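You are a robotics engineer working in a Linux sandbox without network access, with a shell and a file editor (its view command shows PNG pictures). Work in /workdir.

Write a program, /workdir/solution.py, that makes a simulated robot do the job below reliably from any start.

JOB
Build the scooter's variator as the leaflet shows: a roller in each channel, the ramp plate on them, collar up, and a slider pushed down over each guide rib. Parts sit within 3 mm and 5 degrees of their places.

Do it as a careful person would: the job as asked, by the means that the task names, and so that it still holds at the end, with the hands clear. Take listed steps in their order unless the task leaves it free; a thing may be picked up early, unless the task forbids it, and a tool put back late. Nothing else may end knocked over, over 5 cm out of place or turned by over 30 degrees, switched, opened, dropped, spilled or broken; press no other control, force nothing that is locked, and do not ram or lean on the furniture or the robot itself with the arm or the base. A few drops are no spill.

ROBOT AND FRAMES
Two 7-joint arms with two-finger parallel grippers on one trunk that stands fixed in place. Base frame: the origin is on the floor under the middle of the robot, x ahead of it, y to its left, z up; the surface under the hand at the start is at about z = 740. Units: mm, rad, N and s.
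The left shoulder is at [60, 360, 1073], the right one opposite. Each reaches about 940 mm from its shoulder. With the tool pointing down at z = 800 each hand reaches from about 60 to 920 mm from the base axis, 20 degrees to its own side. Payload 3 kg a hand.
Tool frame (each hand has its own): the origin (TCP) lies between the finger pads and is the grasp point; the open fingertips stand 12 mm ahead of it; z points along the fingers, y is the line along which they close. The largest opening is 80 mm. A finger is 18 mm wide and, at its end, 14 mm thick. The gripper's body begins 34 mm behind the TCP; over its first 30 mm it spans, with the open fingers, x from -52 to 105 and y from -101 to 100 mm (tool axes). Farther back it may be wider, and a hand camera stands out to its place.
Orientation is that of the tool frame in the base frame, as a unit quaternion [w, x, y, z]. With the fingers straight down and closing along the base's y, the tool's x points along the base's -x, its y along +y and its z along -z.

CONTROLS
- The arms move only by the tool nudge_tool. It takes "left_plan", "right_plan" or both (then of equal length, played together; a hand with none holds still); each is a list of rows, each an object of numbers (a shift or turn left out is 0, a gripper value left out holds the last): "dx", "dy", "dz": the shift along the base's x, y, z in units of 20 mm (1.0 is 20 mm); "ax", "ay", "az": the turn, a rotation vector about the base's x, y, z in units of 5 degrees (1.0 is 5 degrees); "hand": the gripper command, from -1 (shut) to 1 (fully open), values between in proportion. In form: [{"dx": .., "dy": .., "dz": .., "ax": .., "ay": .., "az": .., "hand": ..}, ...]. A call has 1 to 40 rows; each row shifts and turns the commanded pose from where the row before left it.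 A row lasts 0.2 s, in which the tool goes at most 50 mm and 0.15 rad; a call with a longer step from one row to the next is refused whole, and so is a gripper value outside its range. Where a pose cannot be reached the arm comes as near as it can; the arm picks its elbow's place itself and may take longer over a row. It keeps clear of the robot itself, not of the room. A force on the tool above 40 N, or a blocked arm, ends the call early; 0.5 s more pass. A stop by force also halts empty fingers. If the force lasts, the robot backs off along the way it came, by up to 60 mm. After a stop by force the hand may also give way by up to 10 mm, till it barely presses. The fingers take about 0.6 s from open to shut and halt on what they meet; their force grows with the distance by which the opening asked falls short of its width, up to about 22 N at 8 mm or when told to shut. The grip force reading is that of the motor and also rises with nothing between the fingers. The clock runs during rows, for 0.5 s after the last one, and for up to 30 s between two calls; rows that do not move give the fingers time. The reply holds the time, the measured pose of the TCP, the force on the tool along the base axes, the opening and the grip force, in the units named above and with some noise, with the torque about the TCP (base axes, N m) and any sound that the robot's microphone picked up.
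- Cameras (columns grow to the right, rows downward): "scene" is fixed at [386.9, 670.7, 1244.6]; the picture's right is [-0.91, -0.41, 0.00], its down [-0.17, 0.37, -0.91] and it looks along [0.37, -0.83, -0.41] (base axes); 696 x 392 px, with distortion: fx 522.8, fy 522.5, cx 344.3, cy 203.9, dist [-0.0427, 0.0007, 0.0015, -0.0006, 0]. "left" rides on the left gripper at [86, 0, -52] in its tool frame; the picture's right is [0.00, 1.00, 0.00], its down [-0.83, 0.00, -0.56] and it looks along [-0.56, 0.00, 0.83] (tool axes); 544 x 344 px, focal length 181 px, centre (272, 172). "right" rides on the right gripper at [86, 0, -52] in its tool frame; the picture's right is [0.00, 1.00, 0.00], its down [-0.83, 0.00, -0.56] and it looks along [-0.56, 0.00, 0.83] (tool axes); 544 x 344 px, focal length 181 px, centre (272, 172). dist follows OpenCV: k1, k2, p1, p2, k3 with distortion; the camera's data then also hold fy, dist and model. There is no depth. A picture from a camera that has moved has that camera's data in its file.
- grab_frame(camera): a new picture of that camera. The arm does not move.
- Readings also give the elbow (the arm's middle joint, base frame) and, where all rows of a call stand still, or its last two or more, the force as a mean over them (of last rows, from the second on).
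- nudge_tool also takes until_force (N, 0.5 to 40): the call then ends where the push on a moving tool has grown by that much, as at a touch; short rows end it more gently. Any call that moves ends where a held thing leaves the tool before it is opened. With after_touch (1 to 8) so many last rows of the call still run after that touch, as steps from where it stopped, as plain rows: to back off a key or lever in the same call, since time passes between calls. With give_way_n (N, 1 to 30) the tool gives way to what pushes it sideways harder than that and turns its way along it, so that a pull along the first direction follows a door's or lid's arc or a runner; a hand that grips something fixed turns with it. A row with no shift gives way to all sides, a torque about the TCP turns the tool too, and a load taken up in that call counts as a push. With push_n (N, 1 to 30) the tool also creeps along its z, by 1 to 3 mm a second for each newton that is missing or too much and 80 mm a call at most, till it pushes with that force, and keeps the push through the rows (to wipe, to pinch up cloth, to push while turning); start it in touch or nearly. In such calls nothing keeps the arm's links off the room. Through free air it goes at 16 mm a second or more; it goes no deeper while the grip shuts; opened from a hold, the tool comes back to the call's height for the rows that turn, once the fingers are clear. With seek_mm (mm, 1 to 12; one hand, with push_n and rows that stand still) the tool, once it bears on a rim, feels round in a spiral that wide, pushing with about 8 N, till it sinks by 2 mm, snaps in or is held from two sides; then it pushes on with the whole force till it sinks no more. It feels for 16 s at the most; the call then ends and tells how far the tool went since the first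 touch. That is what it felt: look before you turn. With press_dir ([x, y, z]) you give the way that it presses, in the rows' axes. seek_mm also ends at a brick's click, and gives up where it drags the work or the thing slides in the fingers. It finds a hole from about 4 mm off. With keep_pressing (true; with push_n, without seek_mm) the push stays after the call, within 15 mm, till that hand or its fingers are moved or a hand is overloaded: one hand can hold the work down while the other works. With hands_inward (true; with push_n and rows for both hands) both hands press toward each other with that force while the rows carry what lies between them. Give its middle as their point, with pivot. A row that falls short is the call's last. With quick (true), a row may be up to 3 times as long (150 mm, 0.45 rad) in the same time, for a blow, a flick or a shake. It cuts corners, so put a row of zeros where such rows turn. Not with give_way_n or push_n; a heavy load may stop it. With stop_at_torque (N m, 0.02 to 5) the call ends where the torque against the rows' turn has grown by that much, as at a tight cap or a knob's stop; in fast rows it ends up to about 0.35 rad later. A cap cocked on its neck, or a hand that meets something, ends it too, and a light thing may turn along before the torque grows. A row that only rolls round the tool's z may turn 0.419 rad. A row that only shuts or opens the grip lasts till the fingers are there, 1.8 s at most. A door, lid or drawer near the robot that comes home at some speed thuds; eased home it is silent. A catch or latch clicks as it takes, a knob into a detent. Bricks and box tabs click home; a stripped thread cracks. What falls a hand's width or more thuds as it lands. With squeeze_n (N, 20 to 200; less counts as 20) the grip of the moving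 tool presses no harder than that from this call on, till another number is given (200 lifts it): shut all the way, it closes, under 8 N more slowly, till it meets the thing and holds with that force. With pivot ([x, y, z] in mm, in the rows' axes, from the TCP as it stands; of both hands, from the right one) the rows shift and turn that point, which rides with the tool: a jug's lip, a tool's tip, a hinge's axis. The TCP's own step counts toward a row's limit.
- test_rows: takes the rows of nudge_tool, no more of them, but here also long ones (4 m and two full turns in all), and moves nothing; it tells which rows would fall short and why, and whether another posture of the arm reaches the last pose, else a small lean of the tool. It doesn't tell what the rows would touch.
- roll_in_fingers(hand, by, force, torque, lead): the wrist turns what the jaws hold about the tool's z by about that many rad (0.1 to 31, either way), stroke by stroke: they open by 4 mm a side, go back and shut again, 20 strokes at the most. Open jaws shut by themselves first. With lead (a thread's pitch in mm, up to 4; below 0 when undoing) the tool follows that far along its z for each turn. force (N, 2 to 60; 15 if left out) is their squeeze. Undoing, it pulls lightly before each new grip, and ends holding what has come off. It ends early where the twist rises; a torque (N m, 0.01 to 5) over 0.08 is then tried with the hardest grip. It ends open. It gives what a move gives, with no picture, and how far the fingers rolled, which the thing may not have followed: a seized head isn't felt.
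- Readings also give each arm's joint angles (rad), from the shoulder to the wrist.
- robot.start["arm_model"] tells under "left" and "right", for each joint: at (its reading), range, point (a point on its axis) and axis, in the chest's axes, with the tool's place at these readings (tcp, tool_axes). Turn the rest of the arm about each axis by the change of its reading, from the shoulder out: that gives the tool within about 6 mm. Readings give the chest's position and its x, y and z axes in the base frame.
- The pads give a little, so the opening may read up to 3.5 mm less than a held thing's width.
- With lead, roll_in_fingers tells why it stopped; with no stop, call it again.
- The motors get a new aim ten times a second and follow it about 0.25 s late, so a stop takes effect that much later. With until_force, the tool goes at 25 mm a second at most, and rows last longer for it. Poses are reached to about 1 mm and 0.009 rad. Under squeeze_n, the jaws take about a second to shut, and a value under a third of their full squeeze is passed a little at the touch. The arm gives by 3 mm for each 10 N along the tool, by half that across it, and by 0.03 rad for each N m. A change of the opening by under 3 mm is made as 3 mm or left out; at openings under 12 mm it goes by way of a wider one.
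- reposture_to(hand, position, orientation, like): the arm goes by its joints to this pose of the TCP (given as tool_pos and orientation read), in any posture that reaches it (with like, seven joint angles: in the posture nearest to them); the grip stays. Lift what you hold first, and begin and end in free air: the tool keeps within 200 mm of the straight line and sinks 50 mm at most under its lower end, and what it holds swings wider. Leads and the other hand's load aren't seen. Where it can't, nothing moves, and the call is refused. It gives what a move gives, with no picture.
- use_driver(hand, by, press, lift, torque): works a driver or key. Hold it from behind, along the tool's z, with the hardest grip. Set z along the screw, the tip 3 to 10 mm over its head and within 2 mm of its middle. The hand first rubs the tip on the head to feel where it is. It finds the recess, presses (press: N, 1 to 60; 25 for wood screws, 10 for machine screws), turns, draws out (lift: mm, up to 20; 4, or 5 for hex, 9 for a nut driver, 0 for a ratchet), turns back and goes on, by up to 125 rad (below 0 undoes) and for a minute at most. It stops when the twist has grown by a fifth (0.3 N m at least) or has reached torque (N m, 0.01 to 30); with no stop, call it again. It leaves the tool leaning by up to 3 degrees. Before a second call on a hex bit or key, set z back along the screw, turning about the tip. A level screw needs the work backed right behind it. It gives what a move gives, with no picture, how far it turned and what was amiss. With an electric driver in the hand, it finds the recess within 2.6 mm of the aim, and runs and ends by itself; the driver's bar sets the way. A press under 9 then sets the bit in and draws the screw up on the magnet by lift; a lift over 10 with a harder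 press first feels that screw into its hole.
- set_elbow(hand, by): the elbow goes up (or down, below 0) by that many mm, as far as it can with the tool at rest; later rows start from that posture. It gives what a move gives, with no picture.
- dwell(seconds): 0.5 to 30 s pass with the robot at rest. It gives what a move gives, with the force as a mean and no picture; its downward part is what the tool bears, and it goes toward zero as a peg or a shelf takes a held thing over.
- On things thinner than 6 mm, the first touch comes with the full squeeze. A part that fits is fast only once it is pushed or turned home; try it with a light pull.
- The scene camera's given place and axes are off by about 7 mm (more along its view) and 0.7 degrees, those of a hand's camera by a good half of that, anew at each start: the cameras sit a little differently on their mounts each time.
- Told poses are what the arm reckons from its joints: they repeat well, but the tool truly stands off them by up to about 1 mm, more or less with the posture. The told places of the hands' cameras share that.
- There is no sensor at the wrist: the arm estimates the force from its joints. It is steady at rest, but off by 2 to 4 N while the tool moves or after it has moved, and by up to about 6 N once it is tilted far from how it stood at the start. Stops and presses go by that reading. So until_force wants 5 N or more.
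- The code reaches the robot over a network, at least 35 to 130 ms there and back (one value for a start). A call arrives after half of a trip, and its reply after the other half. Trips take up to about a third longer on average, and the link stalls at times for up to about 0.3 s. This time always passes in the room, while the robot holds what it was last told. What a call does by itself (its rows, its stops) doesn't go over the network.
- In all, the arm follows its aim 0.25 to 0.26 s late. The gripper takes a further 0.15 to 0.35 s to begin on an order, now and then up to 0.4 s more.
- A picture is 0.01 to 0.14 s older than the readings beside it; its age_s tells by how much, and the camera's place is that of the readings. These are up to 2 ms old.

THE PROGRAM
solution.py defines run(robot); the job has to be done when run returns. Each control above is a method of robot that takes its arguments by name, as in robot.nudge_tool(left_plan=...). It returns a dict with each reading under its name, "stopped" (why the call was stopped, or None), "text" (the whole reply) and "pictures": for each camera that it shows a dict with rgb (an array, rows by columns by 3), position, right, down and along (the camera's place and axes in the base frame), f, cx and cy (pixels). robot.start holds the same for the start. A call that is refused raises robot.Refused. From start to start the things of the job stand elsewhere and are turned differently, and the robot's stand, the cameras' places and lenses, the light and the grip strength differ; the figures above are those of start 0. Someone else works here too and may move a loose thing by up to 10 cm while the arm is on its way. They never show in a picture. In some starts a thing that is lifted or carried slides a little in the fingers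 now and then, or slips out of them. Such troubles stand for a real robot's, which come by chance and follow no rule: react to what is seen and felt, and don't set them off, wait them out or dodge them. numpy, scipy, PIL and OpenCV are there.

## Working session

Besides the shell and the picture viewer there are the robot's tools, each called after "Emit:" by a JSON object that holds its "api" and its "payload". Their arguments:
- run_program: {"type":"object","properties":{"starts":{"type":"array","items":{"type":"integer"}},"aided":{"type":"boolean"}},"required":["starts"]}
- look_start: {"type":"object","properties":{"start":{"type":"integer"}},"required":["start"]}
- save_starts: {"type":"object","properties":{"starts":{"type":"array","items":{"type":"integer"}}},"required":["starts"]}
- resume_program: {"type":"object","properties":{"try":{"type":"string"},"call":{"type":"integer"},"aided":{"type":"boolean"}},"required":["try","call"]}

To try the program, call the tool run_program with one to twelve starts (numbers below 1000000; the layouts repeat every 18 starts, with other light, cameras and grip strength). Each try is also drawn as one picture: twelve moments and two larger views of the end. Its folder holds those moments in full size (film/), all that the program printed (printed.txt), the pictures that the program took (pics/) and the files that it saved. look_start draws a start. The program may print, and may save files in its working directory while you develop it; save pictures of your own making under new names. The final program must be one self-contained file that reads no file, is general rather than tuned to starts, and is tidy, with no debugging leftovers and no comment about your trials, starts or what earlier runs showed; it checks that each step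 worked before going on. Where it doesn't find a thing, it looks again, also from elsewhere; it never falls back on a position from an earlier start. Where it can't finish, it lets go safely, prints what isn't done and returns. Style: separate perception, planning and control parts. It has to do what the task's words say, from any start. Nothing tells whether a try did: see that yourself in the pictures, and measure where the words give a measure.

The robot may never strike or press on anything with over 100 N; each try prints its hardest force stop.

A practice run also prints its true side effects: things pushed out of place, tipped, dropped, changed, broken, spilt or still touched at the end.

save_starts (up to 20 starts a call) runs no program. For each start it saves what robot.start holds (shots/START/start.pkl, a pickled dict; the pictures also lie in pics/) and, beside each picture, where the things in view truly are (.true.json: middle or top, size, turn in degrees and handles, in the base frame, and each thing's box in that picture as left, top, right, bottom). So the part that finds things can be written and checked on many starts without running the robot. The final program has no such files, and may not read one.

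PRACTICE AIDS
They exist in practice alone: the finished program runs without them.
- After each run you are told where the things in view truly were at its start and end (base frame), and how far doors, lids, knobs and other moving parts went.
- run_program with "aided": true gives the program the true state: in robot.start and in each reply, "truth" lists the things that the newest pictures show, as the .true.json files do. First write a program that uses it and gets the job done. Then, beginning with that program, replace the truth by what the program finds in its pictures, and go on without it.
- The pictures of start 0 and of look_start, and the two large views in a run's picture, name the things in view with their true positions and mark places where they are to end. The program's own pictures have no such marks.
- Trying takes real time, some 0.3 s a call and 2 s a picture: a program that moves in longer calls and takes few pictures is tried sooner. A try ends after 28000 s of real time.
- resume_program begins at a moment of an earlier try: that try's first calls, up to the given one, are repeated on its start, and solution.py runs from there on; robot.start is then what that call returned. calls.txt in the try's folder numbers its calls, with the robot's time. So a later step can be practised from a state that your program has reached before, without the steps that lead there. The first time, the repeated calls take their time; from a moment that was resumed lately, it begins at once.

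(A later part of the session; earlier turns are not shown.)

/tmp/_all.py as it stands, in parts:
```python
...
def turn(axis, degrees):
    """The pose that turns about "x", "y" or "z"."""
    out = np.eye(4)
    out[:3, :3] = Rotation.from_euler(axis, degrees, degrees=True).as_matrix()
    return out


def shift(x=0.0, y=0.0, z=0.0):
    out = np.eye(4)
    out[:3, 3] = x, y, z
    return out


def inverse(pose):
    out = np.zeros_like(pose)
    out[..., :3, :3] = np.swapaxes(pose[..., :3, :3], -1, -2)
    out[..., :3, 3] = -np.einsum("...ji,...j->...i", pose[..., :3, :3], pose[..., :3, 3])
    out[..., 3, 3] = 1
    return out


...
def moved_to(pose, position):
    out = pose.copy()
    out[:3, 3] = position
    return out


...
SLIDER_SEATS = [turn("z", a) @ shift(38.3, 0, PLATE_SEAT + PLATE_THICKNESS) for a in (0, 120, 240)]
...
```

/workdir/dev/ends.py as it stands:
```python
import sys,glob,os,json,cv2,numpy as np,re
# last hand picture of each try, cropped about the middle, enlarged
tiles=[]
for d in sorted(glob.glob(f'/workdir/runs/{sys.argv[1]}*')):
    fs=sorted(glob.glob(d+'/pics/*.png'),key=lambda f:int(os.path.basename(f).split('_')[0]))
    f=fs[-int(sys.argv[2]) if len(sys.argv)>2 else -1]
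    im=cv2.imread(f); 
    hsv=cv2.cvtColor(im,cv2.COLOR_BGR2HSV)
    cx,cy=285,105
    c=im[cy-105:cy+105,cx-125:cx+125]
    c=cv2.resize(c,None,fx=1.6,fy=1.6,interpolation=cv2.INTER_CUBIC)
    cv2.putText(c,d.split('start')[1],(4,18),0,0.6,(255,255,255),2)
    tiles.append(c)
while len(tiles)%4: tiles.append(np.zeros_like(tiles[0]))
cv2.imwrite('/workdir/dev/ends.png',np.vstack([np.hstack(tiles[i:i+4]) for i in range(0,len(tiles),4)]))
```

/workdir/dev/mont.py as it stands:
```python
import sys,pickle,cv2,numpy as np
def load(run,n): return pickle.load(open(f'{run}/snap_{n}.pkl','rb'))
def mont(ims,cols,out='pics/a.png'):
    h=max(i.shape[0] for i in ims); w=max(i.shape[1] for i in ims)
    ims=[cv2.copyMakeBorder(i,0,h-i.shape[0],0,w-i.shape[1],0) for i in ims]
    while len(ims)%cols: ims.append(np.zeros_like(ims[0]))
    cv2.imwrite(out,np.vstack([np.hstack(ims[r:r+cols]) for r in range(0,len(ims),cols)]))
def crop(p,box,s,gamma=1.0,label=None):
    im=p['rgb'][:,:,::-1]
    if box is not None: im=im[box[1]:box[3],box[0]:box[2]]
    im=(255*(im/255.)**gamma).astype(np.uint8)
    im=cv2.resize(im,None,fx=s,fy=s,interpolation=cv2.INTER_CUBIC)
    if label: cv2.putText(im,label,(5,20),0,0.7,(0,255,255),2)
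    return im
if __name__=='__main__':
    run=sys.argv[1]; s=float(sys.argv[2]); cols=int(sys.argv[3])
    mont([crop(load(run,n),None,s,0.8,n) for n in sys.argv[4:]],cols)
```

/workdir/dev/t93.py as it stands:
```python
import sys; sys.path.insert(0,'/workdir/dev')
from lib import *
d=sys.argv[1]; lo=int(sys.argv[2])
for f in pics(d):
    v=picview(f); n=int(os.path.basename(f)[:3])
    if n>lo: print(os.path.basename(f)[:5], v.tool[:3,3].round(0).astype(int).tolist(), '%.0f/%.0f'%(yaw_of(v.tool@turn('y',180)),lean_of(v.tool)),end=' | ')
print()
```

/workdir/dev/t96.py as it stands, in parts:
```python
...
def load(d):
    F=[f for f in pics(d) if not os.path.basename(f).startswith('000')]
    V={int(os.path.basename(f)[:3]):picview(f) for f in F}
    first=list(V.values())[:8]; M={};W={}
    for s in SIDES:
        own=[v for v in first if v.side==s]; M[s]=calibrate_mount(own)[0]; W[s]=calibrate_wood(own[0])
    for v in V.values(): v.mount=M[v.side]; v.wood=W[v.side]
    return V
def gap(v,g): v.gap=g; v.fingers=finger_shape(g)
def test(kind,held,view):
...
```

Emit:
{"api": "run_program", "payload": {"starts": [312,313,314,315,316,317,318,319,320,321,322,323], "aided": false}}

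```text
start 312: the program ran to its end; ended at 640 s after 347 calls; force stops 0; side effects: none; picture: runs/053_start312/film.png
truly, at the start (base frame, mm): roller weight middle [799.0, 155.0, 768.0], turned -90.0 degrees; roller weight middle [799.0, 100.0, 768.0], turned -90.0 degrees; roller weight middle [799.0, 45.0, 768.0], turned -90.0 degrees; roller weight middle [719.0, 155.0, 768.0], turned -90.0 degrees; roller weight middle [719.0, 100.0, 768.0], turned -90.0 degrees; roller weight middle [719.0, 45.0, 768.0], turned -90.0 degrees; ramp plate middle [804.0, -215.0, 771.0], turned -50.0 degrees; guide slider middle [691.0, -53.0, 762.0], turned 130.0 degrees; guide slider middle [621.0, 117.0, 762.0], turned -10.0 degrees; guide slider middle [619.0, -312.0, 762.0], turned -130.0 degrees; variator pulley middle [769.0, -50.0, 799.0], turned -90.0 degrees; variator board middle [744.0, -50.0, 780.0], turned -90.0 degrees
truly, at the end (base frame, mm): roller weight middle [768.0, -23.0, 798.0], turned -90.0 degrees; roller weight middle [792.0, -63.0, 798.0], turned -30.0 degrees; roller weight middle [746.0, -37.0, 798.0], turned -28.0 degrees; roller weight middle [791.0, -37.0, 798.0], turned -149.0 degrees; roller weight middle [769.0, -76.0, 798.0], turned -90.0 degrees; roller weight middle [746.0, -64.0, 798.0], turned -151.0 degrees; ramp plate middle [769.0, -50.0, 814.0], turned -90.0 degrees; guide slider middle [730.0, -50.0, 810.0], turned -180.0 degrees; guide slider middle [788.0, -16.0, 810.0], turned 60.0 degrees; guide slider middle [788.0, -83.0, 810.0], turned -60.0 degrees
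The variator is built.

start 313: the program ran to its end; ended at 1048 s after 509 calls; force stops 0; side effects: none; picture: runs/053_start313/film.png
truly, at the start (base frame, mm): roller weight middle [799.0, 155.0, 768.0], turned -90.0 degrees; roller weight middle [799.0, 100.0, 768.0], turned -90.0 degrees; roller weight middle [799.0, 45.0, 768.0], turned -90.0 degrees; roller weight middle [719.0, 155.0, 768.0], turned -90.0 degrees; roller weight middle [719.0, 100.0, 768.0], turned -90.0 degrees; roller weight middle [719.0, 45.0, 768.0], turned -90.0 degrees; ramp plate middle [804.0, -215.0, 771.0], turned -50.0 degrees; guide slider middle [630.0, -305.0, 762.0], turned -102.0 degrees; guide slider middle [890.0, -214.0, 762.0], turned -31.0 degrees; guide slider middle [575.0, -68.0, 746.0], turned -12.0 degrees; variator pulley middle [769.0, -50.0, 799.0], turned -90.0 degrees; variator board middle [744.0, -50.0, 780.0], turned -90.0 degrees
truly, at the end (base frame, mm): ramp plate middle [769.0, -50.0, 814.0], turned -90.0 degrees; guide slider middle [732.0, -50.0, 810.0], turned 180.0 degrees; guide slider middle [789.0, -17.0, 810.0], turned 60.0 degrees; guide slider middle [787.0, -83.0, 810.0], turned -60.0 degrees
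Setback: the roller slipped out of the fingers.
Setback: the slider did not go over its rib.
The variator is built.

start 314: the program ran to its end; ended at 822 s after 431 calls; force stops 0; side effects: none; picture: runs/053_start314/film.png
truly, at the start (base frame, mm): roller weight middle [799.0, 55.0, 768.0], turned -90.0 degrees; roller weight middle [799.0, 0.0, 768.0], turned -90.0 degrees; roller weight middle [799.0, -55.0, 768.0], turned -90.0 degrees; roller weight middle [719.0, 55.0, 768.0], turned -90.0 degrees; roller weight middle [719.0, 0.0, 768.0], turned -90.0 degrees; roller weight middle [719.0, -55.0, 768.0], turned -90.0 degrees; ramp plate middle [804.0, -315.0, 771.0], turned -50.0 degrees; guide slider middle [565.0, -408.0, 748.0], turned 108.0 degrees; guide slider middle [711.0, -410.0, 762.0], turned -64.0 degrees; guide slider middle [670.0, -23.0, 762.0], turned 154.0 degrees; variator pulley middle [769.0, -150.0, 799.0], turned -90.0 degrees; variator board middle [744.0, -150.0, 780.0], turned -90.0 degrees
truly, at the end (base frame, mm): ramp plate middle [770.0, -150.0, 814.0], turned 32.0 degrees; guide slider middle [787.0, -116.0, 810.0], turned 62.0 degrees; guide slider middle [790.0, -183.0, 810.0], turned -58.0 degrees; guide slider middle [731.0, -152.0, 810.0], turned -178.0 degrees
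Setback: the plate is stuck.
The variator is built.

start 315: the program ran to its end; ended at 728 s after 370 calls; force stops 0; side effects: none; picture: runs/053_start315/film.png
truly, at the start (base frame, mm): roller weight middle [799.0, 205.0, 768.0], turned -90.0 degrees; roller weight middle [799.0, 150.0, 768.0], turned -90.0 degrees; roller weight middle [799.0, 95.0, 768.0], turned -90.0 degrees; roller weight middle [719.0, 205.0, 768.0], turned -90.0 degrees; roller weight middle [719.0, 150.0, 768.0], turned -90.0 degrees; roller weight middle [719.0, 95.0, 768.0], turned -90.0 degrees; ramp plate middle [804.0, -165.0, 771.0], turned -50.0 degrees; guide slider middle [676.0, 25.0, 762.0], turned -31.0 degrees; guide slider middle [617.0, -256.0, 762.0], turned -175.0 degrees; guide slider middle [699.0, -161.0, 762.0], turned 7.0 degrees; variator pulley middle [769.0, 0.0, 799.0], turned -90.0 degrees; variator board middle [744.0, 0.0, 780.0], turned -90.0 degrees
truly, at the end (base frame, mm): ramp plate middle [769.0, 0.0, 814.0], turned -91.0 degrees; guide slider middle [789.0, 33.0, 810.0], turned 60.0 degrees; guide slider middle [787.0, -33.0, 810.0], turned -61.0 degrees; guide slider middle [730.0, 1.0, 810.0], turned 179.0 degrees
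Setback: the slider is no longer where it was.
The variator is built.

start 316: the program ran to its end; ended at 687 s after 357 calls; force stops 0; side effects: none; picture: runs/053_start316/film.png
truly, at the start (base frame, mm): roller weight middle [799.0, 205.0, 768.0], turned -90.0 degrees; roller weight middle [799.0, 150.0, 768.0], turned -90.0 degrees; roller weight middle [799.0, 95.0, 768.0], turned -90.0 degrees; roller weight middle [719.0, 205.0, 768.0], turned -90.0 degrees; roller weight middle [719.0, 150.0, 768.0], turned -90.0 degrees; roller weight middle [719.0, 95.0, 768.0], turned -90.0 degrees; ramp plate middle [804.0, -165.0, 771.0], turned -50.0 degrees; guide slider middle [765.0, 72.0, 762.0], turned -124.0 degrees; guide slider middle [667.0, -119.0, 762.0], turned -172.0 degrees; guide slider middle [887.0, -46.0, 762.0], turned -33.0 degrees; variator pulley middle [769.0, 0.0, 799.0], turned -90.0 degrees
truly, at the end (base frame, mm): ramp plate middle [769.0, 0.0, 814.0], turned 30.0 degrees; guide slider middle [788.0, -34.0, 810.0], turned -61.0 degrees; guide slider middle [731.0, 0.0, 810.0], turned 179.0 degrees; guide slider middle [789.0, 33.0, 810.0], turned 61.0 degrees
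The variator is built.

start 317: the program ran to its end; ended at 1115 s after 555 calls; force stops 0; side effects: none; picture: runs/053_start317/film.png
truly, at the start (base frame, mm): roller weight middle [799.0, 155.0, 768.0], turned -90.0 degrees; roller weight middle [799.0, 100.0, 768.0], turned -90.0 degrees; roller weight middle [799.0, 45.0, 768.0], turned -90.0 degrees; roller weight middle [719.0, 155.0, 768.0], turned -90.0 degrees; roller weight middle [719.0, 100.0, 768.0], turned -90.0 degrees; roller weight middle [719.0, 45.0, 768.0], turned -90.0 degrees; ramp plate middle [804.0, -215.0, 771.0], turned -50.0 degrees; guide slider middle [628.0, -39.0, 762.0], turned 155.0 degrees; guide slider middle [860.0, -20.0, 762.0], turned -97.0 degrees; guide slider middle [639.0, -173.0, 762.0], turned -102.0 degrees; variator pulley middle [769.0, -50.0, 799.0], turned -90.0 degrees; variator board middle [744.0, -50.0, 780.0], turned -90.0 degrees
truly, at the end (base frame, mm): ramp plate middle [769.0, -50.0, 814.0], turned 149.0 degrees; guide slider middle [788.0, -82.0, 810.0], turned -60.0 degrees; guide slider middle [788.0, -16.0, 810.0], turned 60.0 degrees; guide slider middle [731.0, -50.0, 810.0], turned 179.0 degrees
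Setback: the roller slipped out of the fingers.
Setback: the slider slipped out of the fingers.
The variator is built.

start 318: the program ran to its end; ended at 756 s after 384 calls; force stops 0; side effects: none; picture: runs/053_start318/film.png
truly, at the start (base frame, mm): roller weight middle [799.0, 155.0, 768.0], turned -90.0 degrees; roller weight middle [799.0, 100.0, 768.0], turned -90.0 degrees; roller weight middle [799.0, 45.0, 768.0], turned -90.0 degrees; roller weight middle [719.0, 155.0, 768.0], turned -90.0 degrees; roller weight middle [719.0, 100.0, 768.0], turned -90.0 degrees; roller weight middle [719.0, 45.0, 768.0], turned -90.0 degrees; ramp plate middle [804.0, -215.0, 771.0], turned -50.0 degrees; guide slider middle [868.0, 68.0, 762.0], turned 10.0 degrees; guide slider middle [721.0, -187.0, 762.0], turned -164.0 degrees; guide slider middle [821.0, -308.0, 762.0], turned -154.0 degrees; variator pulley middle [769.0, -50.0, 799.0], turned -90.0 degrees; variator board middle [744.0, -50.0, 780.0], turned -90.0 degrees
truly, at the end (base frame, mm): ramp plate middle [769.0, -51.0, 814.0], turned -89.0 degrees; guide slider middle [787.0, -16.0, 810.0], turned 63.0 degrees; guide slider middle [730.0, -51.0, 810.0], turned -179.0 degrees
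Setback: the slider is no longer where it was.
The variator is built.

start 319: the program ran to its end; ended at 884 s after 429 calls; force stops 0; side effects: none; picture: runs/053_start319/film.png
truly, at the start (base frame, mm): roller weight middle [799.0, 105.0, 768.0], turned -90.0 degrees; roller weight middle [799.0, 50.0, 768.0], turned -90.0 degrees; roller weight middle [799.0, -5.0, 768.0], turned -90.0 degrees; roller weight middle [719.0, 105.0, 768.0], turned -90.0 degrees; roller weight middle [719.0, 50.0, 768.0], turned -90.0 degrees; roller weight middle [719.0, -5.0, 768.0], turned -90.0 degrees; ramp plate middle [804.0, -265.0, 771.0], turned -50.0 degrees; guide slider middle [622.0, 21.0, 762.0], turned -105.0 degrees; guide slider middle [631.0, -74.0, 762.0], turned 100.0 degrees; guide slider middle [909.0, -231.0, 746.0], turned -135.0 degrees; variator pulley middle [769.0, -100.0, 799.0], turned -90.0 degrees; variator board middle [744.0, -100.0, 780.0], turned -90.0 degrees
truly, at the end (base frame, mm): roller weight middle [770.0, -126.0, 798.0], turned -91.0 degrees; roller weight middle [746.0, -87.0, 798.0], turned -30.0 degrees; ramp plate middle [769.0, -100.0, 814.0], turned 31.0 degrees; guide slider middle [731.0, -100.0, 810.0], turned -179.0 degrees; guide slider middle [788.0, -133.0, 810.0], turned -60.0 degrees; guide slider middle [788.0, -67.0, 810.0], turned 61.0 degrees
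The variator is built.

start 320: the program ran to its end; ended at 590 s after 304 calls; force stops 0; side effects: none; picture: runs/053_start320/film.png
truly, at the start (base frame, mm): roller weight middle [799.0, 205.0, 768.0], turned -90.0 degrees; roller weight middle [799.0, 150.0, 768.0], turned -90.0 degrees; roller weight middle [799.0, 95.0, 768.0], turned -90.0 degrees; roller weight middle [719.0, 205.0, 768.0], turned -90.0 degrees; roller weight middle [719.0, 150.0, 768.0], turned -90.0 degrees; roller weight middle [719.0, 95.0, 768.0], turned -90.0 degrees; ramp plate middle [804.0, -165.0, 771.0], turned -50.0 degrees; guide slider middle [643.0, -150.0, 762.0], turned 60.0 degrees; guide slider middle [640.0, -199.0, 762.0], turned 47.0 degrees; guide slider middle [644.0, -263.0, 762.0], turned -60.0 degrees; variator pulley middle [769.0, 0.0, 799.0], turned -90.0 degrees; variator board middle [744.0, 0.0, 780.0], turned -90.0 degrees
truly, at the end (base frame, mm): ramp plate middle [769.0, 0.0, 814.0], turned -88.0 degrees; guide slider middle [787.0, 33.0, 810.0], turned 62.0 degrees; guide slider middle [730.0, -1.0, 810.0], turned -178.0 degrees; guide slider middle [788.0, -33.0, 810.0], turned -58.0 degrees
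The variator is built.

start 321: the program ran to its end; ended at 709 s after 366 calls; force stops 0; side effects: none; picture: runs/053_start321/film.png
truly, at the start (base frame, mm): roller weight middle [799.0, 55.0, 768.0], turned -90.0 degrees; roller weight middle [799.0, 0.0, 768.0], turned -90.0 degrees; roller weight middle [799.0, -55.0, 768.0], turned -90.0 degrees; roller weight middle [719.0, 55.0, 768.0], turned -90.0 degrees; roller weight middle [719.0, 0.0, 768.0], turned -90.0 degrees; roller weight middle [719.0, -55.0, 768.0], turned -90.0 degrees; ramp plate middle [804.0, -315.0, 771.0], turned -50.0 degrees; guide slider middle [686.0, -102.0, 762.0], turned -46.0 degrees; guide slider middle [662.0, -164.0, 762.0], turned 121.0 degrees; guide slider middle [632.0, -332.0, 762.0], turned -29.0 degrees; variator pulley middle [769.0, -150.0, 799.0], turned -90.0 degrees; variator board middle [744.0, -150.0, 780.0], turned -90.0 degrees
truly, at the end (base frame, mm): ramp plate middle [769.0, -150.0, 814.0], turned -93.0 degrees; guide slider middle [790.0, -118.0, 810.0], turned 58.0 degrees; guide slider middle [732.0, -148.0, 810.0], turned 176.0 degrees; guide slider middle [786.0, -184.0, 810.0], turned -64.0 degrees
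The variator is built.

start 322: the program ran to its end; ended at 1472 s after 660 calls; force stops 0; side effects: none; picture: runs/053_start322/film.png
truly, at the start (base frame, mm): roller weight middle [799.0, 255.0, 768.0], turned -90.0 degrees; roller weight middle [799.0, 200.0, 768.0], turned -90.0 degrees; roller weight middle [799.0, 145.0, 768.0], turned -90.0 degrees; roller weight middle [719.0, 255.0, 768.0], turned -90.0 degrees; roller weight middle [719.0, 200.0, 768.0], turned -90.0 degrees; roller weight middle [719.0, 145.0, 768.0], turned -90.0 degrees; ramp plate middle [804.0, -115.0, 771.0], turned -50.0 degrees; guide slider middle [869.0, 41.0, 762.0], turned -125.0 degrees; guide slider middle [825.0, -207.0, 762.0], turned 69.0 degrees; guide slider middle [599.0, -55.0, 762.0], turned -27.0 degrees; variator pulley middle [769.0, 50.0, 799.0], turned -90.0 degrees; variator board middle [744.0, 50.0, 780.0], turned -90.0 degrees
truly, at the end (base frame, mm): ramp plate middle [769.0, 49.0, 814.0], turned -89.0 degrees; guide slider middle [789.0, 16.0, 810.0], turned -59.0 degrees; guide slider middle [731.0, 49.0, 810.0], turned -179.0 degrees; guide slider middle [787.0, 82.0, 810.0], turned 62.0 degrees
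Setback: the plate slipped out of the fingers.
Setback: the slider slipped out of the fingers.
Setback: the slider did not go down its rib.
Setback: the slider slipped out of the fingers.
The variator is built.

start 323: the program ran to its end; ended at 1117 s after 542 calls; force stops 0; side effects: none; picture: runs/053_start323/film.png
truly, at the start (base frame, mm): roller weight middle [799.0, 155.0, 768.0], turned -90.0 degrees; roller weight middle [799.0, 100.0, 768.0], turned -90.0 degrees; roller weight middle [799.0, 45.0, 768.0], turned -90.0 degrees; roller weight middle [719.0, 155.0, 768.0], turned -90.0 degrees; roller weight middle [719.0, 100.0, 768.0], turned -90.0 degrees; roller weight middle [719.0, 45.0, 768.0], turned -90.0 degrees; ramp plate middle [804.0, -215.0, 771.0], turned -50.0 degrees; guide slider middle [601.0, -79.0, 762.0], turned 143.0 degrees; guide slider middle [639.0, -17.0, 762.0], turned 66.0 degrees; guide slider middle [586.0, 21.0, 748.0], turned 176.0 degrees; variator pulley middle [769.0, -50.0, 799.0], turned -90.0 degrees; variator board middle [744.0, -50.0, 780.0], turned -90.0 degrees
truly, at the end (base frame, mm): ramp plate middle [769.0, -50.0, 814.0], turned 30.0 degrees; guide slider middle [730.0, -50.0, 810.0], turned 180.0 degrees; guide slider middle [788.0, -82.0, 810.0], turned -60.0 degrees; guide slider middle [788.0, -16.0, 810.0], turned 58.0 degrees
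Setback: the roller slipped out of the fingers.
Setback: the roller slipped out of the fingers.
The variator is built.
```

```bash
cd /workdir && python dev/ends.py 053; python dev/rolls.py 053; python -c "
import cv2
a=cv2.imread('dev/ends.png');b=cv2.imread('dev/rolls.png');print(a.shape,b.shape)
w=1400
r=lambda i:cv2.resize(i,(w,int(i.shape[0]*w/i.shape[1])),interpolation=cv2.INTER_AREA)
cv2.imwrite('dev/o.png',cv2.vconcat([r(a),r(b)]))"
```

```text
(1008, 1600, 3) (1140, 1520, 3)
```

View /workdir/dev/o.png

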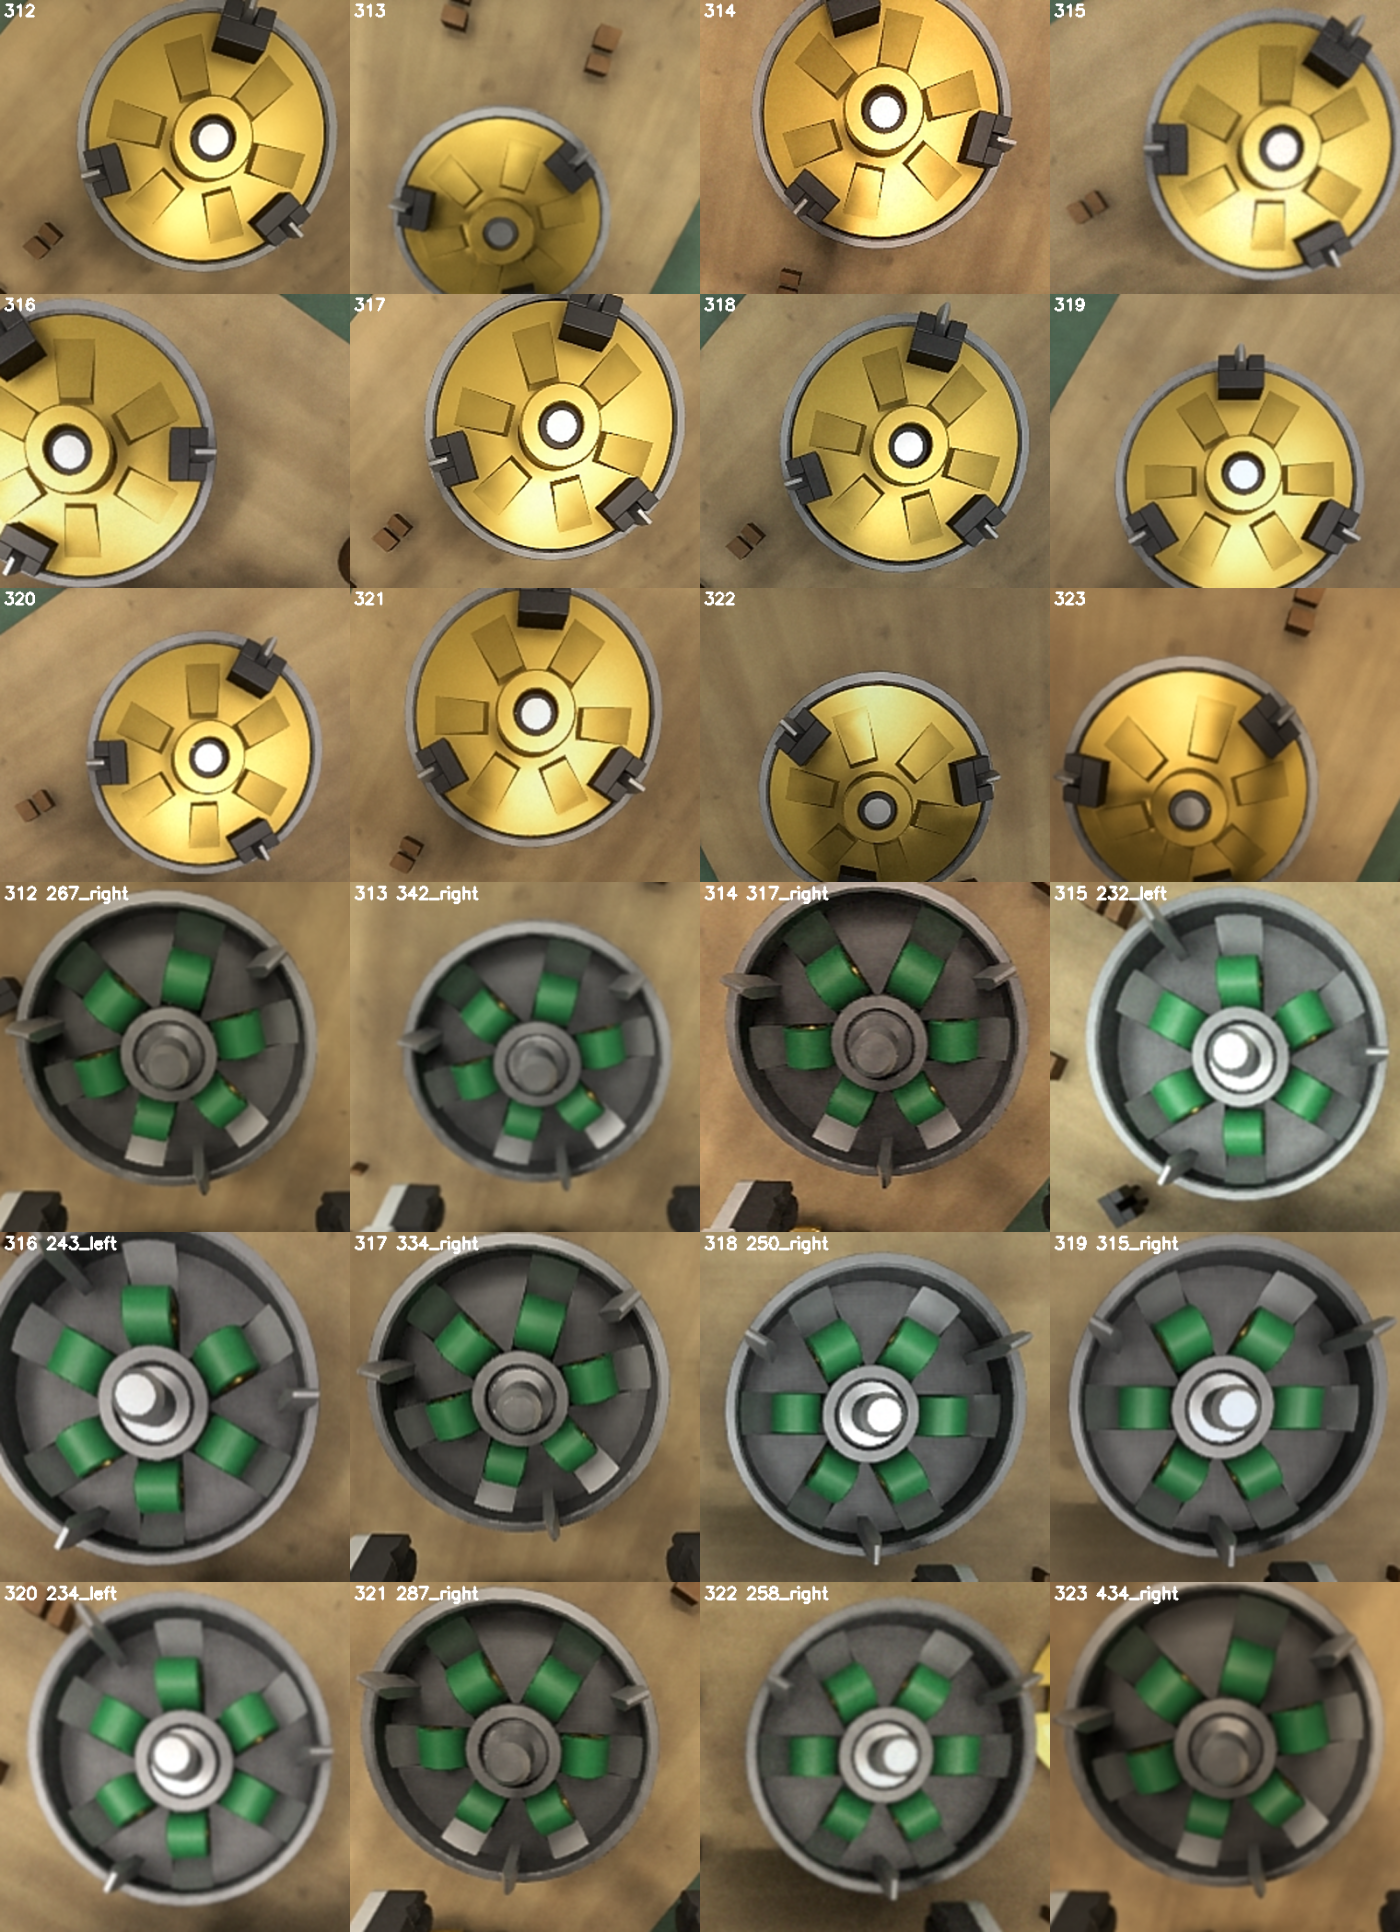

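```bash
cd /workdir && python dev/t93.py runs/053_start314 245 | cut -c1-620; echo; python dev/t93.py runs/053_start313 350 | cut -c1-900; echo; python dev/t93.py runs/053_start322 440 | tr '|' '\n' | grep -E " 8[45][0-9]\]| 86[0-2]\]" | tr '\n' '|'
```

```text
246_l [799, 57, 804] -90/5 | 260_l [681, -52, 796] -160/0 | 263_l [657, 14, 795] -160/-0 | 269_r [790, -13, 815] 20/12 | 272_r [766, 53, 814] 20/12 | 275_r [718, 4, 808] 88/0 | 284_r [789, -161, 834] 152/-0 | 290_r [788, -160, 850] 152/0 | 294_r [713, -179, 831] 180/-25 | 299_r [713, -122, 831] 180/-25 | 302_r [803, -316, 807] 10/0 | 314_r [780, -218, 822] -75/-35 | 317_r [804, -183, 841] -60/-15 | 320_r [672, -272, 871] -0/-20 | 323_r [672, -82, 871] 0/-20 | 327_r [749, -81, 866] 180/-25 | 330_r [749, -271, 865] 180/-25 | 334_l [671, 110, 872] 0/-20 | 337_l [750, 110, 867] -180/-25 | 342_r [868, -281, 816] -0/12

353_r [769, -51, 870] -15/0 | 362_r [769, -52, 855] -15/-0 | 367_r [778, -119, 822] -75/-35 | 370_r [787, -90, 840] -75/-15 | 373_r [885, -212, 802] -31/23 | 380_r [786, -21, 860] 59/22 | 387_r [783, -25, 867] 60/44 | 398_r [779, -119, 821] -76/-35 | 401_r [786, -91, 841] -75/-15 | 405_r [711, -311, 871] -0/-20 | 408_r [710, -120, 871] 0/-20 | 411_r [789, -121, 867] 180/-25 | 414_r [787, -311, 865] -180/-25 | 418_l [712, 70, 871] -0/-20 | 421_l [789, 71, 865] -180/-25 | 426_r [798, -217, 793] 160/-0 | 429_r [823, -151, 792] 160/-0 | 432_r [629, -305, 801] 78/0 | 439_r [729, -50, 857] -0/-0 | 453_r [731, -51, 852] -0/-0 | 456_r [638, -33, 792] 0/12 | 459_r [637, -103, 792] -0/12 | 462_r [567, -68, 781] -4/45 | 477_r [551, -2, 789] 140/-0 | 480_r [596, 52, 788] 140/-0 | 483_r [616, -10, 800] -29/0 | 490_r [788, -84, 858] 119/-0 | 502_r [786, -83, 854] 120/0 | 505_r [876, -206, 794] 148/-38

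 516_r [731, 48, 858] -179/0 | 526_r [731, 48, 854] -179/-0 | 546_l [699, 78, 841] -180/-15 | 593_l [787, 84, 857] -120/-0 | 606_l [787, 82, 851] -119/0 | 699_l [789, 19, 859] -59/8 | 709_l [788, 18, 854] -58/8 | 716_l [787, 89, 842] 75/-15 |
```

```bash
cd /workdir && python - <<'E'
import sys; sys.path.insert(0,'dev')
from lib import *
ims=[]
for d,n in (('314','302_right'),('314','314_right'),('314','317_right'),('314','342_right'),('313','373_right'),('313','380_right'),('313','387_right'),('322','593_left')):
    f=f'runs/053_start{d}/pics/{n}.png'
    im=cv2.imread(f)
    im=im[150:300,192:352] if d!='314' else im[30:330,112:432]
    im=(255*(im/255.)**0.55).astype(np.uint8); im=cv2.resize(im,(352,330),interpolation=cv2.INTER_CUBIC); cv2.putText(im,d+' '+n,(3,14),0,0.5,(0,255,255),1); ims.append(im)
cv2.imwrite('dev/o.png',np.vstack([np.hstack(ims[i:i+4]) for i in (0,4)]))
E
python dev/t93.py runs/053_start322 340 | cut -c1-1100
```

```text
341_r [711, -21, 871] 0/-20 | 344_r [789, -21, 866] 180/-25 | 347_r [788, -211, 865] -180/-25 | 352_l [712, 170, 871] -0/-20 | 356_l [789, 170, 866] -180/-25 | 360_r [757, -212, 789] 160/0 | 363_r [781, -145, 788] 160/-0 | 366_r [821, -197, 802] 75/0 | 374_r [729, 48, 858] 179/-0 | 391_r [730, 48, 847] 180/0 | 397_r [713, 20, 830] 180/-25 | 401_r [713, 76, 831] 180/-25 | 404_r [696, -141, 870] 0/-20 | 407_r [774, -141, 866] -180/-25 | 411_l [697, 50, 872] 0/-20 | 414_l [696, 240, 872] -0/-20 | 418_l [773, 240, 866] -180/-25 | 421_l [774, 50, 866] -180/-25 | 426_r [854, -441, 780] 160/-15 | 429_r [877, -376, 780] 160/-15 | 434_r [713, 20, 831] -180/-25 | 437_r [713, 75, 831] -180/-25 | 440_r [671, -71, 870] -0/-20 | 443_r [749, -71, 864] -180/-25 | 447_l [672, 121, 871] -0/-20 | 450_l [672, 310, 871] -0/-20 | 454_l [749, 310, 866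] -180/-25 | 457_l [748, 120, 867] 180/-25 | 461_r [813, -452, 781] 160/0 | 464_r [839, -385, 780] 160/-0 | 469_r [713, 19, 830] 180/-25 | 473_r [713, 76, 830] -180/-25 | 477_r [711, -211, 870] -0/-20 | 480_r [712, -21, 872] 0/-20 | 483_r [789, -21, 866] 180/-
```

View /workdir/dev/o.png

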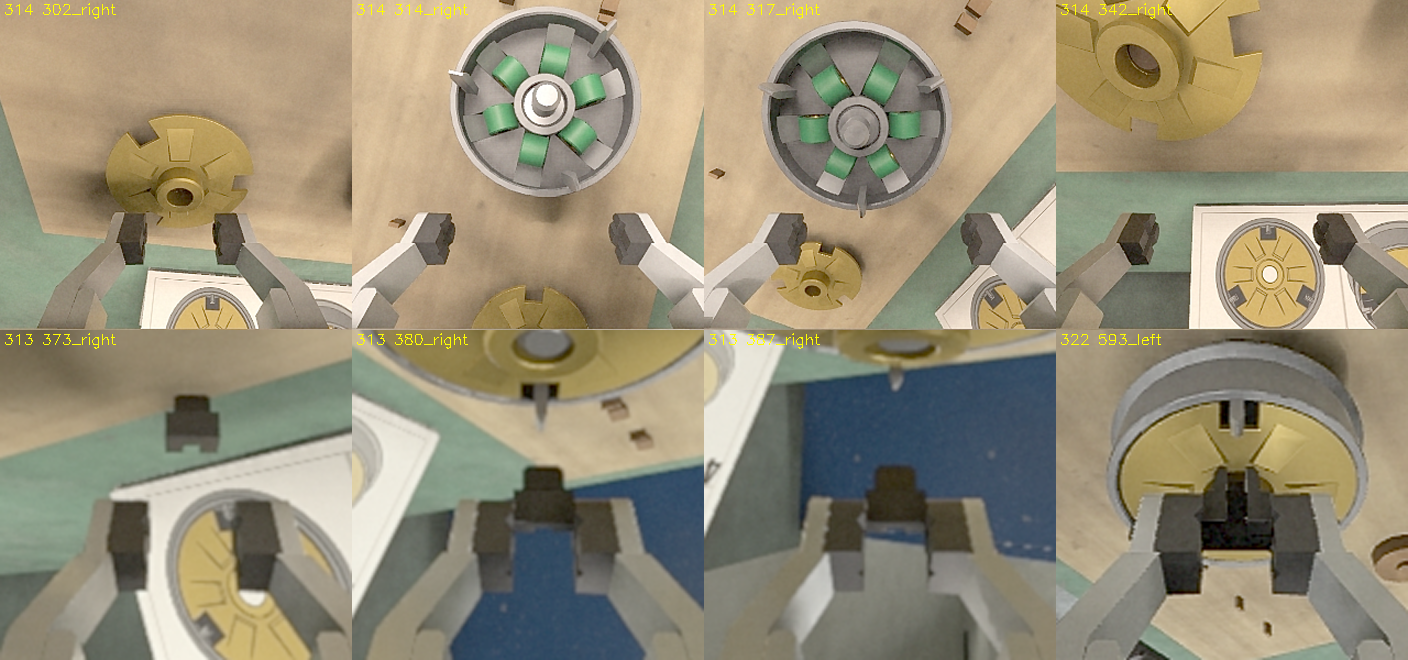

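```bash
cd /workdir && cat > dev/t99.py <<'E'
import sys; sys.path.insert(0,'/workdir/dev')
from t96 import *
V=load('runs/053_start313')
for n in (380,387):
    v=V[n]; gap(v,15.8); T=V[380].tool
    for x,z in ((0,0),):
        seat=shift(769,-50,754.3)@turn('z',60)@SLIDER_SEATS[0]
        held=inverse(T)@moved_to(seat,[seat[0,3],seat[1,3],T[2,3]-13]); print(held[:3,3].round(1))
        for dz in (-1.5,0,1.5): test('slider',shift(z=dz)@held,v)
V=load('runs/053_start322')
for n in (374,391,516,593):
    v=V[n]; gap(v,15.8)
    held=inverse(v.tool)@shift(*(v.tool[:3,3]-[0,0,13.3]))@turn('z',{374:180,391:180,516:180,593:60}[n])
    print(n,end=' '); test('slider',held,v)
ims=[]
for n in (366,374,391,397,401,426,461,516):
    im=V[n].rgb[:,:,::-1]
    im=im[150:300,192:352] if n in (366,374,391,516) else im[30:330,112:432]
    im=(255*(im/255.)**0.55).astype(np.uint8); im=cv2.resize(im,(352,330),interpolation=cv2.INTER_CUBIC); cv2.putText(im,str(n),(3,14),0,0.5,(0,255,255),1); ims.append(im)
cv2.imwrite('dev/o.png',np.vstack([np.hstack(ims[i:i+4]) for i in (0,4)]))
E
timeout 560 python -u dev/t99.py; python dev/t93.py runs/053_start322 483 | cut -c1-500
```

```text
[ 0.9  0.  13.7]
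0.17 0.53 [ 4.4 -0.1 14. ] [ 0.  21.2  0. ]
0.48 0.53 [ 4.4 -0.1 14.1] [-0.  21.2  0. ]
0.47 0.53 [ 4.2 -0.1 14.2] [-0.  21.3  0. ]
[ 0.9  0.  13.7]
0.15 0.57 [ 0.3 -0.  18.4] [-0.  12.9 -0. ]
0.16 0.57 [ 3.7  0.  16. ] [-0.  12.9  0. ]
0.48 0.57 [ 3.7  0.  16.1] [-0.  12.9  0. ]
374 0.20 0.66 [ 0.4  0.  10.2] [-0.   0.8  0. ]
391 0.22 0.64 [ 0.8  0.  16. ] [ 0.  34.9 -0. ]
516 0.72 0.72 [ 0.2  0.  12. ] [-0.   0.2  0. ]
593 0.53 0.54 [ 0.8  0.1 11.3] [ 0.   0.6 -0. ]
486_r [789, -211, 865] -180/-25 | 492_l [711, 171, 871] -0/-20 | 495_l [789, 170, 866] -180/-25 | 500_r [736, -154, 790] 180/-0 | 503_r [736, -83, 789] 180/0 | 506_r [790, -116, 810] 98/-0 | 516_r [731, 48, 858] -179/0 | 526_r [731, 48, 854] -179/-0 | 530_l [663, -63, 791] -40/-0 | 533_l [618, -117, 790] -40/-0 | 536_l [598, -54, 802] 153/-0 | 546_l [699, 78, 841] -180/-15 | 549_l [720, -6, 830] -150/-25 | 552_l [697, 50, 870] 0/-20 | 555_l [697, 241, 872] 0/-20 | 558_l [774, 239, 867] -180/-25 
```

View /workdir/dev/o.png

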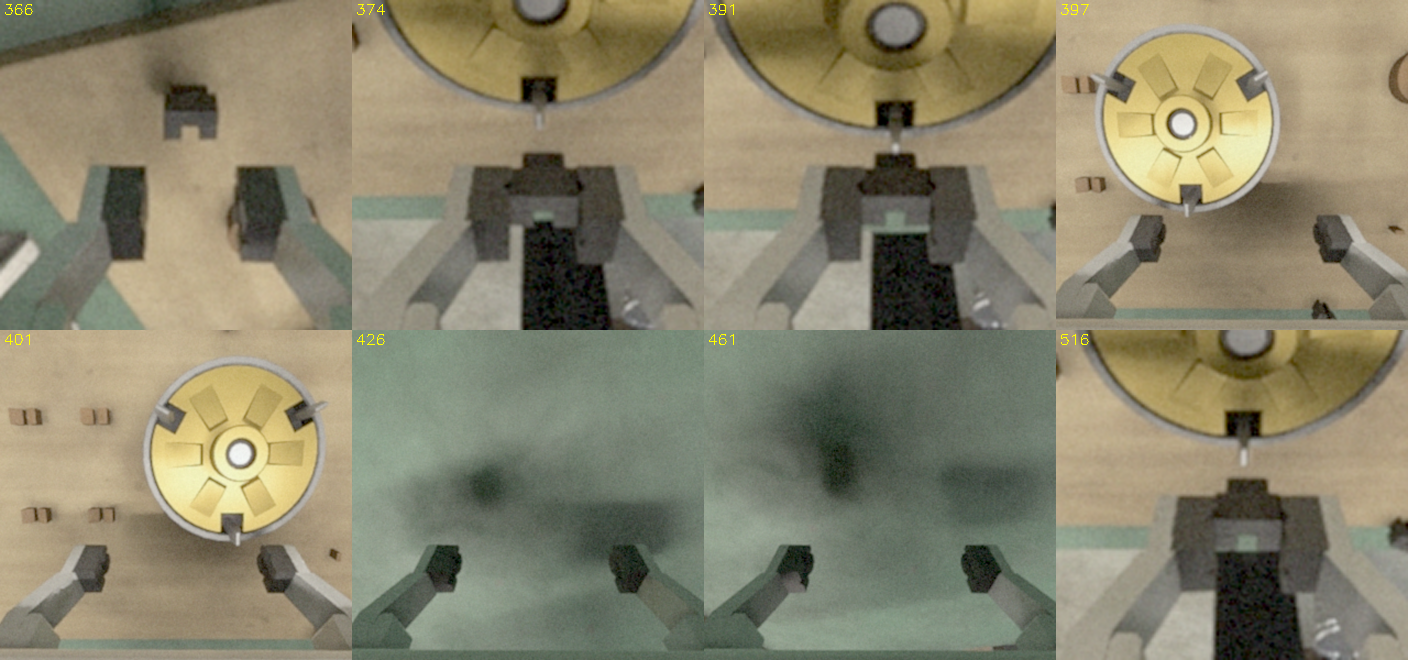

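```bash
cd /workdir && wc -l solution.py src/*.py && cmp solution.py dev/final_053.py && echo same && grep -n "SLIDE_LEAD\|def locate_held\|def rays\|\.rays(\|until_force" src/*.py
```

```text
  2136 solution.py
    85 src/00_head.py
   252 src/10_shapes.py
   201 src/20_vision.py
   140 src/30_finding.py
   444 src/40_scene.py
   247 src/50_planning.py
   319 src/55_routes.py
   128 src/70_control.py
   320 src/80_job.py
  4272 total
same
src/20_vision.py:36:    def rays(self, pixels):
src/40_scene.py:28:SLIDE_LEAD = {"roller": 0.2, "plate": -0.05, "slider": 0.08}
src/40_scene.py:173:def locate_held(kind, held, view):
src/40_scene.py:181:    has_slid = slid.support > max(firm.support + SLIDE_LEAD[kind], 1.5 * LEAST_SUPPORT)
src/70_control.py:89:                stopped = self.move(goal, until_force=10)
src/70_control.py:105:            stopped = self.move(shift(*(bias + wander * unit(goal[:3, 0] * [1, 1, 0]))) @ goal, until_force=8)
src/80_job.py:140:        if arm.rise(-14, step=3, until_force=8):
src/80_job.py:144:            if any(leg.way_out) and arm.move(inverse(way_out) @ entry, step=3, until_force=8):
src/80_job.py:157:            arm.move(shift(*slide + 2 * UP) @ arm.aim, step=3, until_force=10)
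src/80_job.py:160:        if arm.rise(height, step=3, until_force=7) or (over_pulley and not self.sight_pulley(arm)):
src/80_job.py:161:            arm.move(start, step=2, until_force=12)
src/80_job.py:200:        if arm.rise(-5, step=1, until_force=8):
src/80_job.py:206:        if not arm.rise(-14, step=2, until_force=8):
src/80_job.py:207:            arm.rise(-8, step=0.7, until_force=6)
src/80_job.py:215:        if arm.rise(-11, step=1.5, until_force=8):
src/80_job.py:218:        arm.rise(-15, step=1, until_force=12)
src/80_job.py:243:        arm.rise(-8, step=1, until_force=6)
src/80_job.py:271:            arm.move(moved_to(arm.pose, np.append(arm.pose[:2, 3], BENCH_HEIGHT)), step=4, until_force=6)
```

```bash
cd /workdir && cat dev/t99.py; cat dev/t95.py; cat dev/t96.py | head -60
```

```text
import sys; sys.path.insert(0,'/workdir/dev')
from t96 import *
V=load('runs/053_start313')
for n in (380,387):
    v=V[n]; gap(v,15.8); T=V[380].tool
    for x,z in ((0,0),):
        seat=shift(769,-50,754.3)@turn('z',60)@SLIDER_SEATS[0]
        held=inverse(T)@moved_to(seat,[seat[0,3],seat[1,3],T[2,3]-13]); print(held[:3,3].round(1))
        for dz in (-1.5,0,1.5): test('slider',shift(z=dz)@held,v)
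V=load('runs/053_start322')
for n in (374,391,516,593):
    v=V[n]; gap(v,15.8)
    held=inverse(v.tool)@shift(*(v.tool[:3,3]-[0,0,13.3]))@turn('z',{374:180,391:180,516:180,593:60}[n])
    print(n,end=' '); test('slider',held,v)
ims=[]
for n in (366,374,391,397,401,426,461,516):
    im=V[n].rgb[:,:,::-1]
    im=im[150:300,192:352] if n in (366,374,391,516) else im[30:330,112:432]
    im=(255*(im/255.)**0.55).astype(np.uint8); im=cv2.resize(im,(352,330),interpolation=cv2.INTER_CUBIC); cv2.putText(im,str(n),(3,14),0,0.5,(0,255,255),1); ims.append(im)
cv2.imwrite('dev/o.png',np.vstack([np.hstack(ims[i:i+4]) for i in (0,4)]))
import sys; sys.path.insert(0,'/workdir/dev')
from lib import *
want=sys.argv[1]
for d in sys.argv[2:]:
    r=os.path.basename(d).replace('_start','_')
    for f in sorted(glob.glob(d+'/held_*.pkl')):
        h=pickle.load(open(f,'rb'))
        if h['kind']!=want: continue
        n=int(f.split('_')[-1][:-4]); view=lv(r,n); held=h['held']; kind=want
        shape, expected = SHAPES[kind], view.tool @ held
        firm = fit_shape(shape, expected, [view], np.ones(6), frame=view.tool)
        starts = [shift(z=-drop) @ twisted(expected, np.radians(angle) * axis)
              for drop in (0, 2, 4, 6) for angle in range(-20, 21, 4) for axis in (UP, view.tool[:3, 1])]
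        slid = max((fit_shape(shape, expected, [view], HELD_PLAY[kind], (3, 2, 1.5, 1.5), frame=view.tool, start=start)
                for start in starts), key=lambda fit: fit.support)
        H=inverse(view.tool)@slid.pose
        print(r,n,'%.2f %.2f'%(firm.support,slid.support),(H-held)[:3,3].round(1),np.degrees(rotation_between(held,H)).round(1),flush=True)
import sys; sys.path.insert(0,'/workdir/dev')
from lib import *
def load(d):
    F=[f for f in pics(d) if not os.path.basename(f).startswith('000')]
    V={int(os.path.basename(f)[:3]):picview(f) for f in F}
    first=list(V.values())[:8]; M={};W={}
    for s in SIDES:
        own=[v for v in first if v.side==s]; M[s]=calibrate_mount(own)[0]; W[s]=calibrate_wood(own[0])
    for v in V.values(): v.mount=M[v.side]; v.wood=W[v.side]
    return V
def gap(v,g): v.gap=g; v.fingers=finger_shape(g)
def test(kind,held,view):
    shape, expected = SHAPES[kind], view.tool @ held
    firm = fit_shape(shape, expected, [view], np.ones(6), frame=view.tool)
    starts = [shift(z=-drop) @ twisted(expected, np.radians(angle) * axis)
          for drop in (0, 2, 4, 6) for angle in range(-20, 21, 4) for axis in (UP, view.tool[:3, 1])]
    slid = max((fit_shape(shape, expected, [view], HELD_PLAY[kind], (3, 2, 1.5, 1.5), frame=view.tool, start=start)
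            for start in starts), key=lambda fit: fit.support)
    H=inverse(view.tool)@slid.pose
    print('%.2f %.2f'%(firm.support,slid.support),H[:3,3].round(1),np.degrees(rotation_between(held,H)).round(1),flush=True)
if __name__=='__main__':
    V=load('runs/049_start305')
    for n in (401,420,478,505,669):
        v=V[n]; gap(v,15.8)
        held=inverse(v.tool)@shift(*(v.tool[:3,3]-[0,0,13.3]))@turn('z',yaw_of(v.tool@turn('y',180))+(180 if n!=505 else 180))
        test('slider',held,v)
    V=load('runs/049_start310'); v=V[251]; gap(v,27)
    test('plate',inverse(v.tool)@shift(*(v.tool@[0,0,18,1])[:3])@turn('z',60),v)
```

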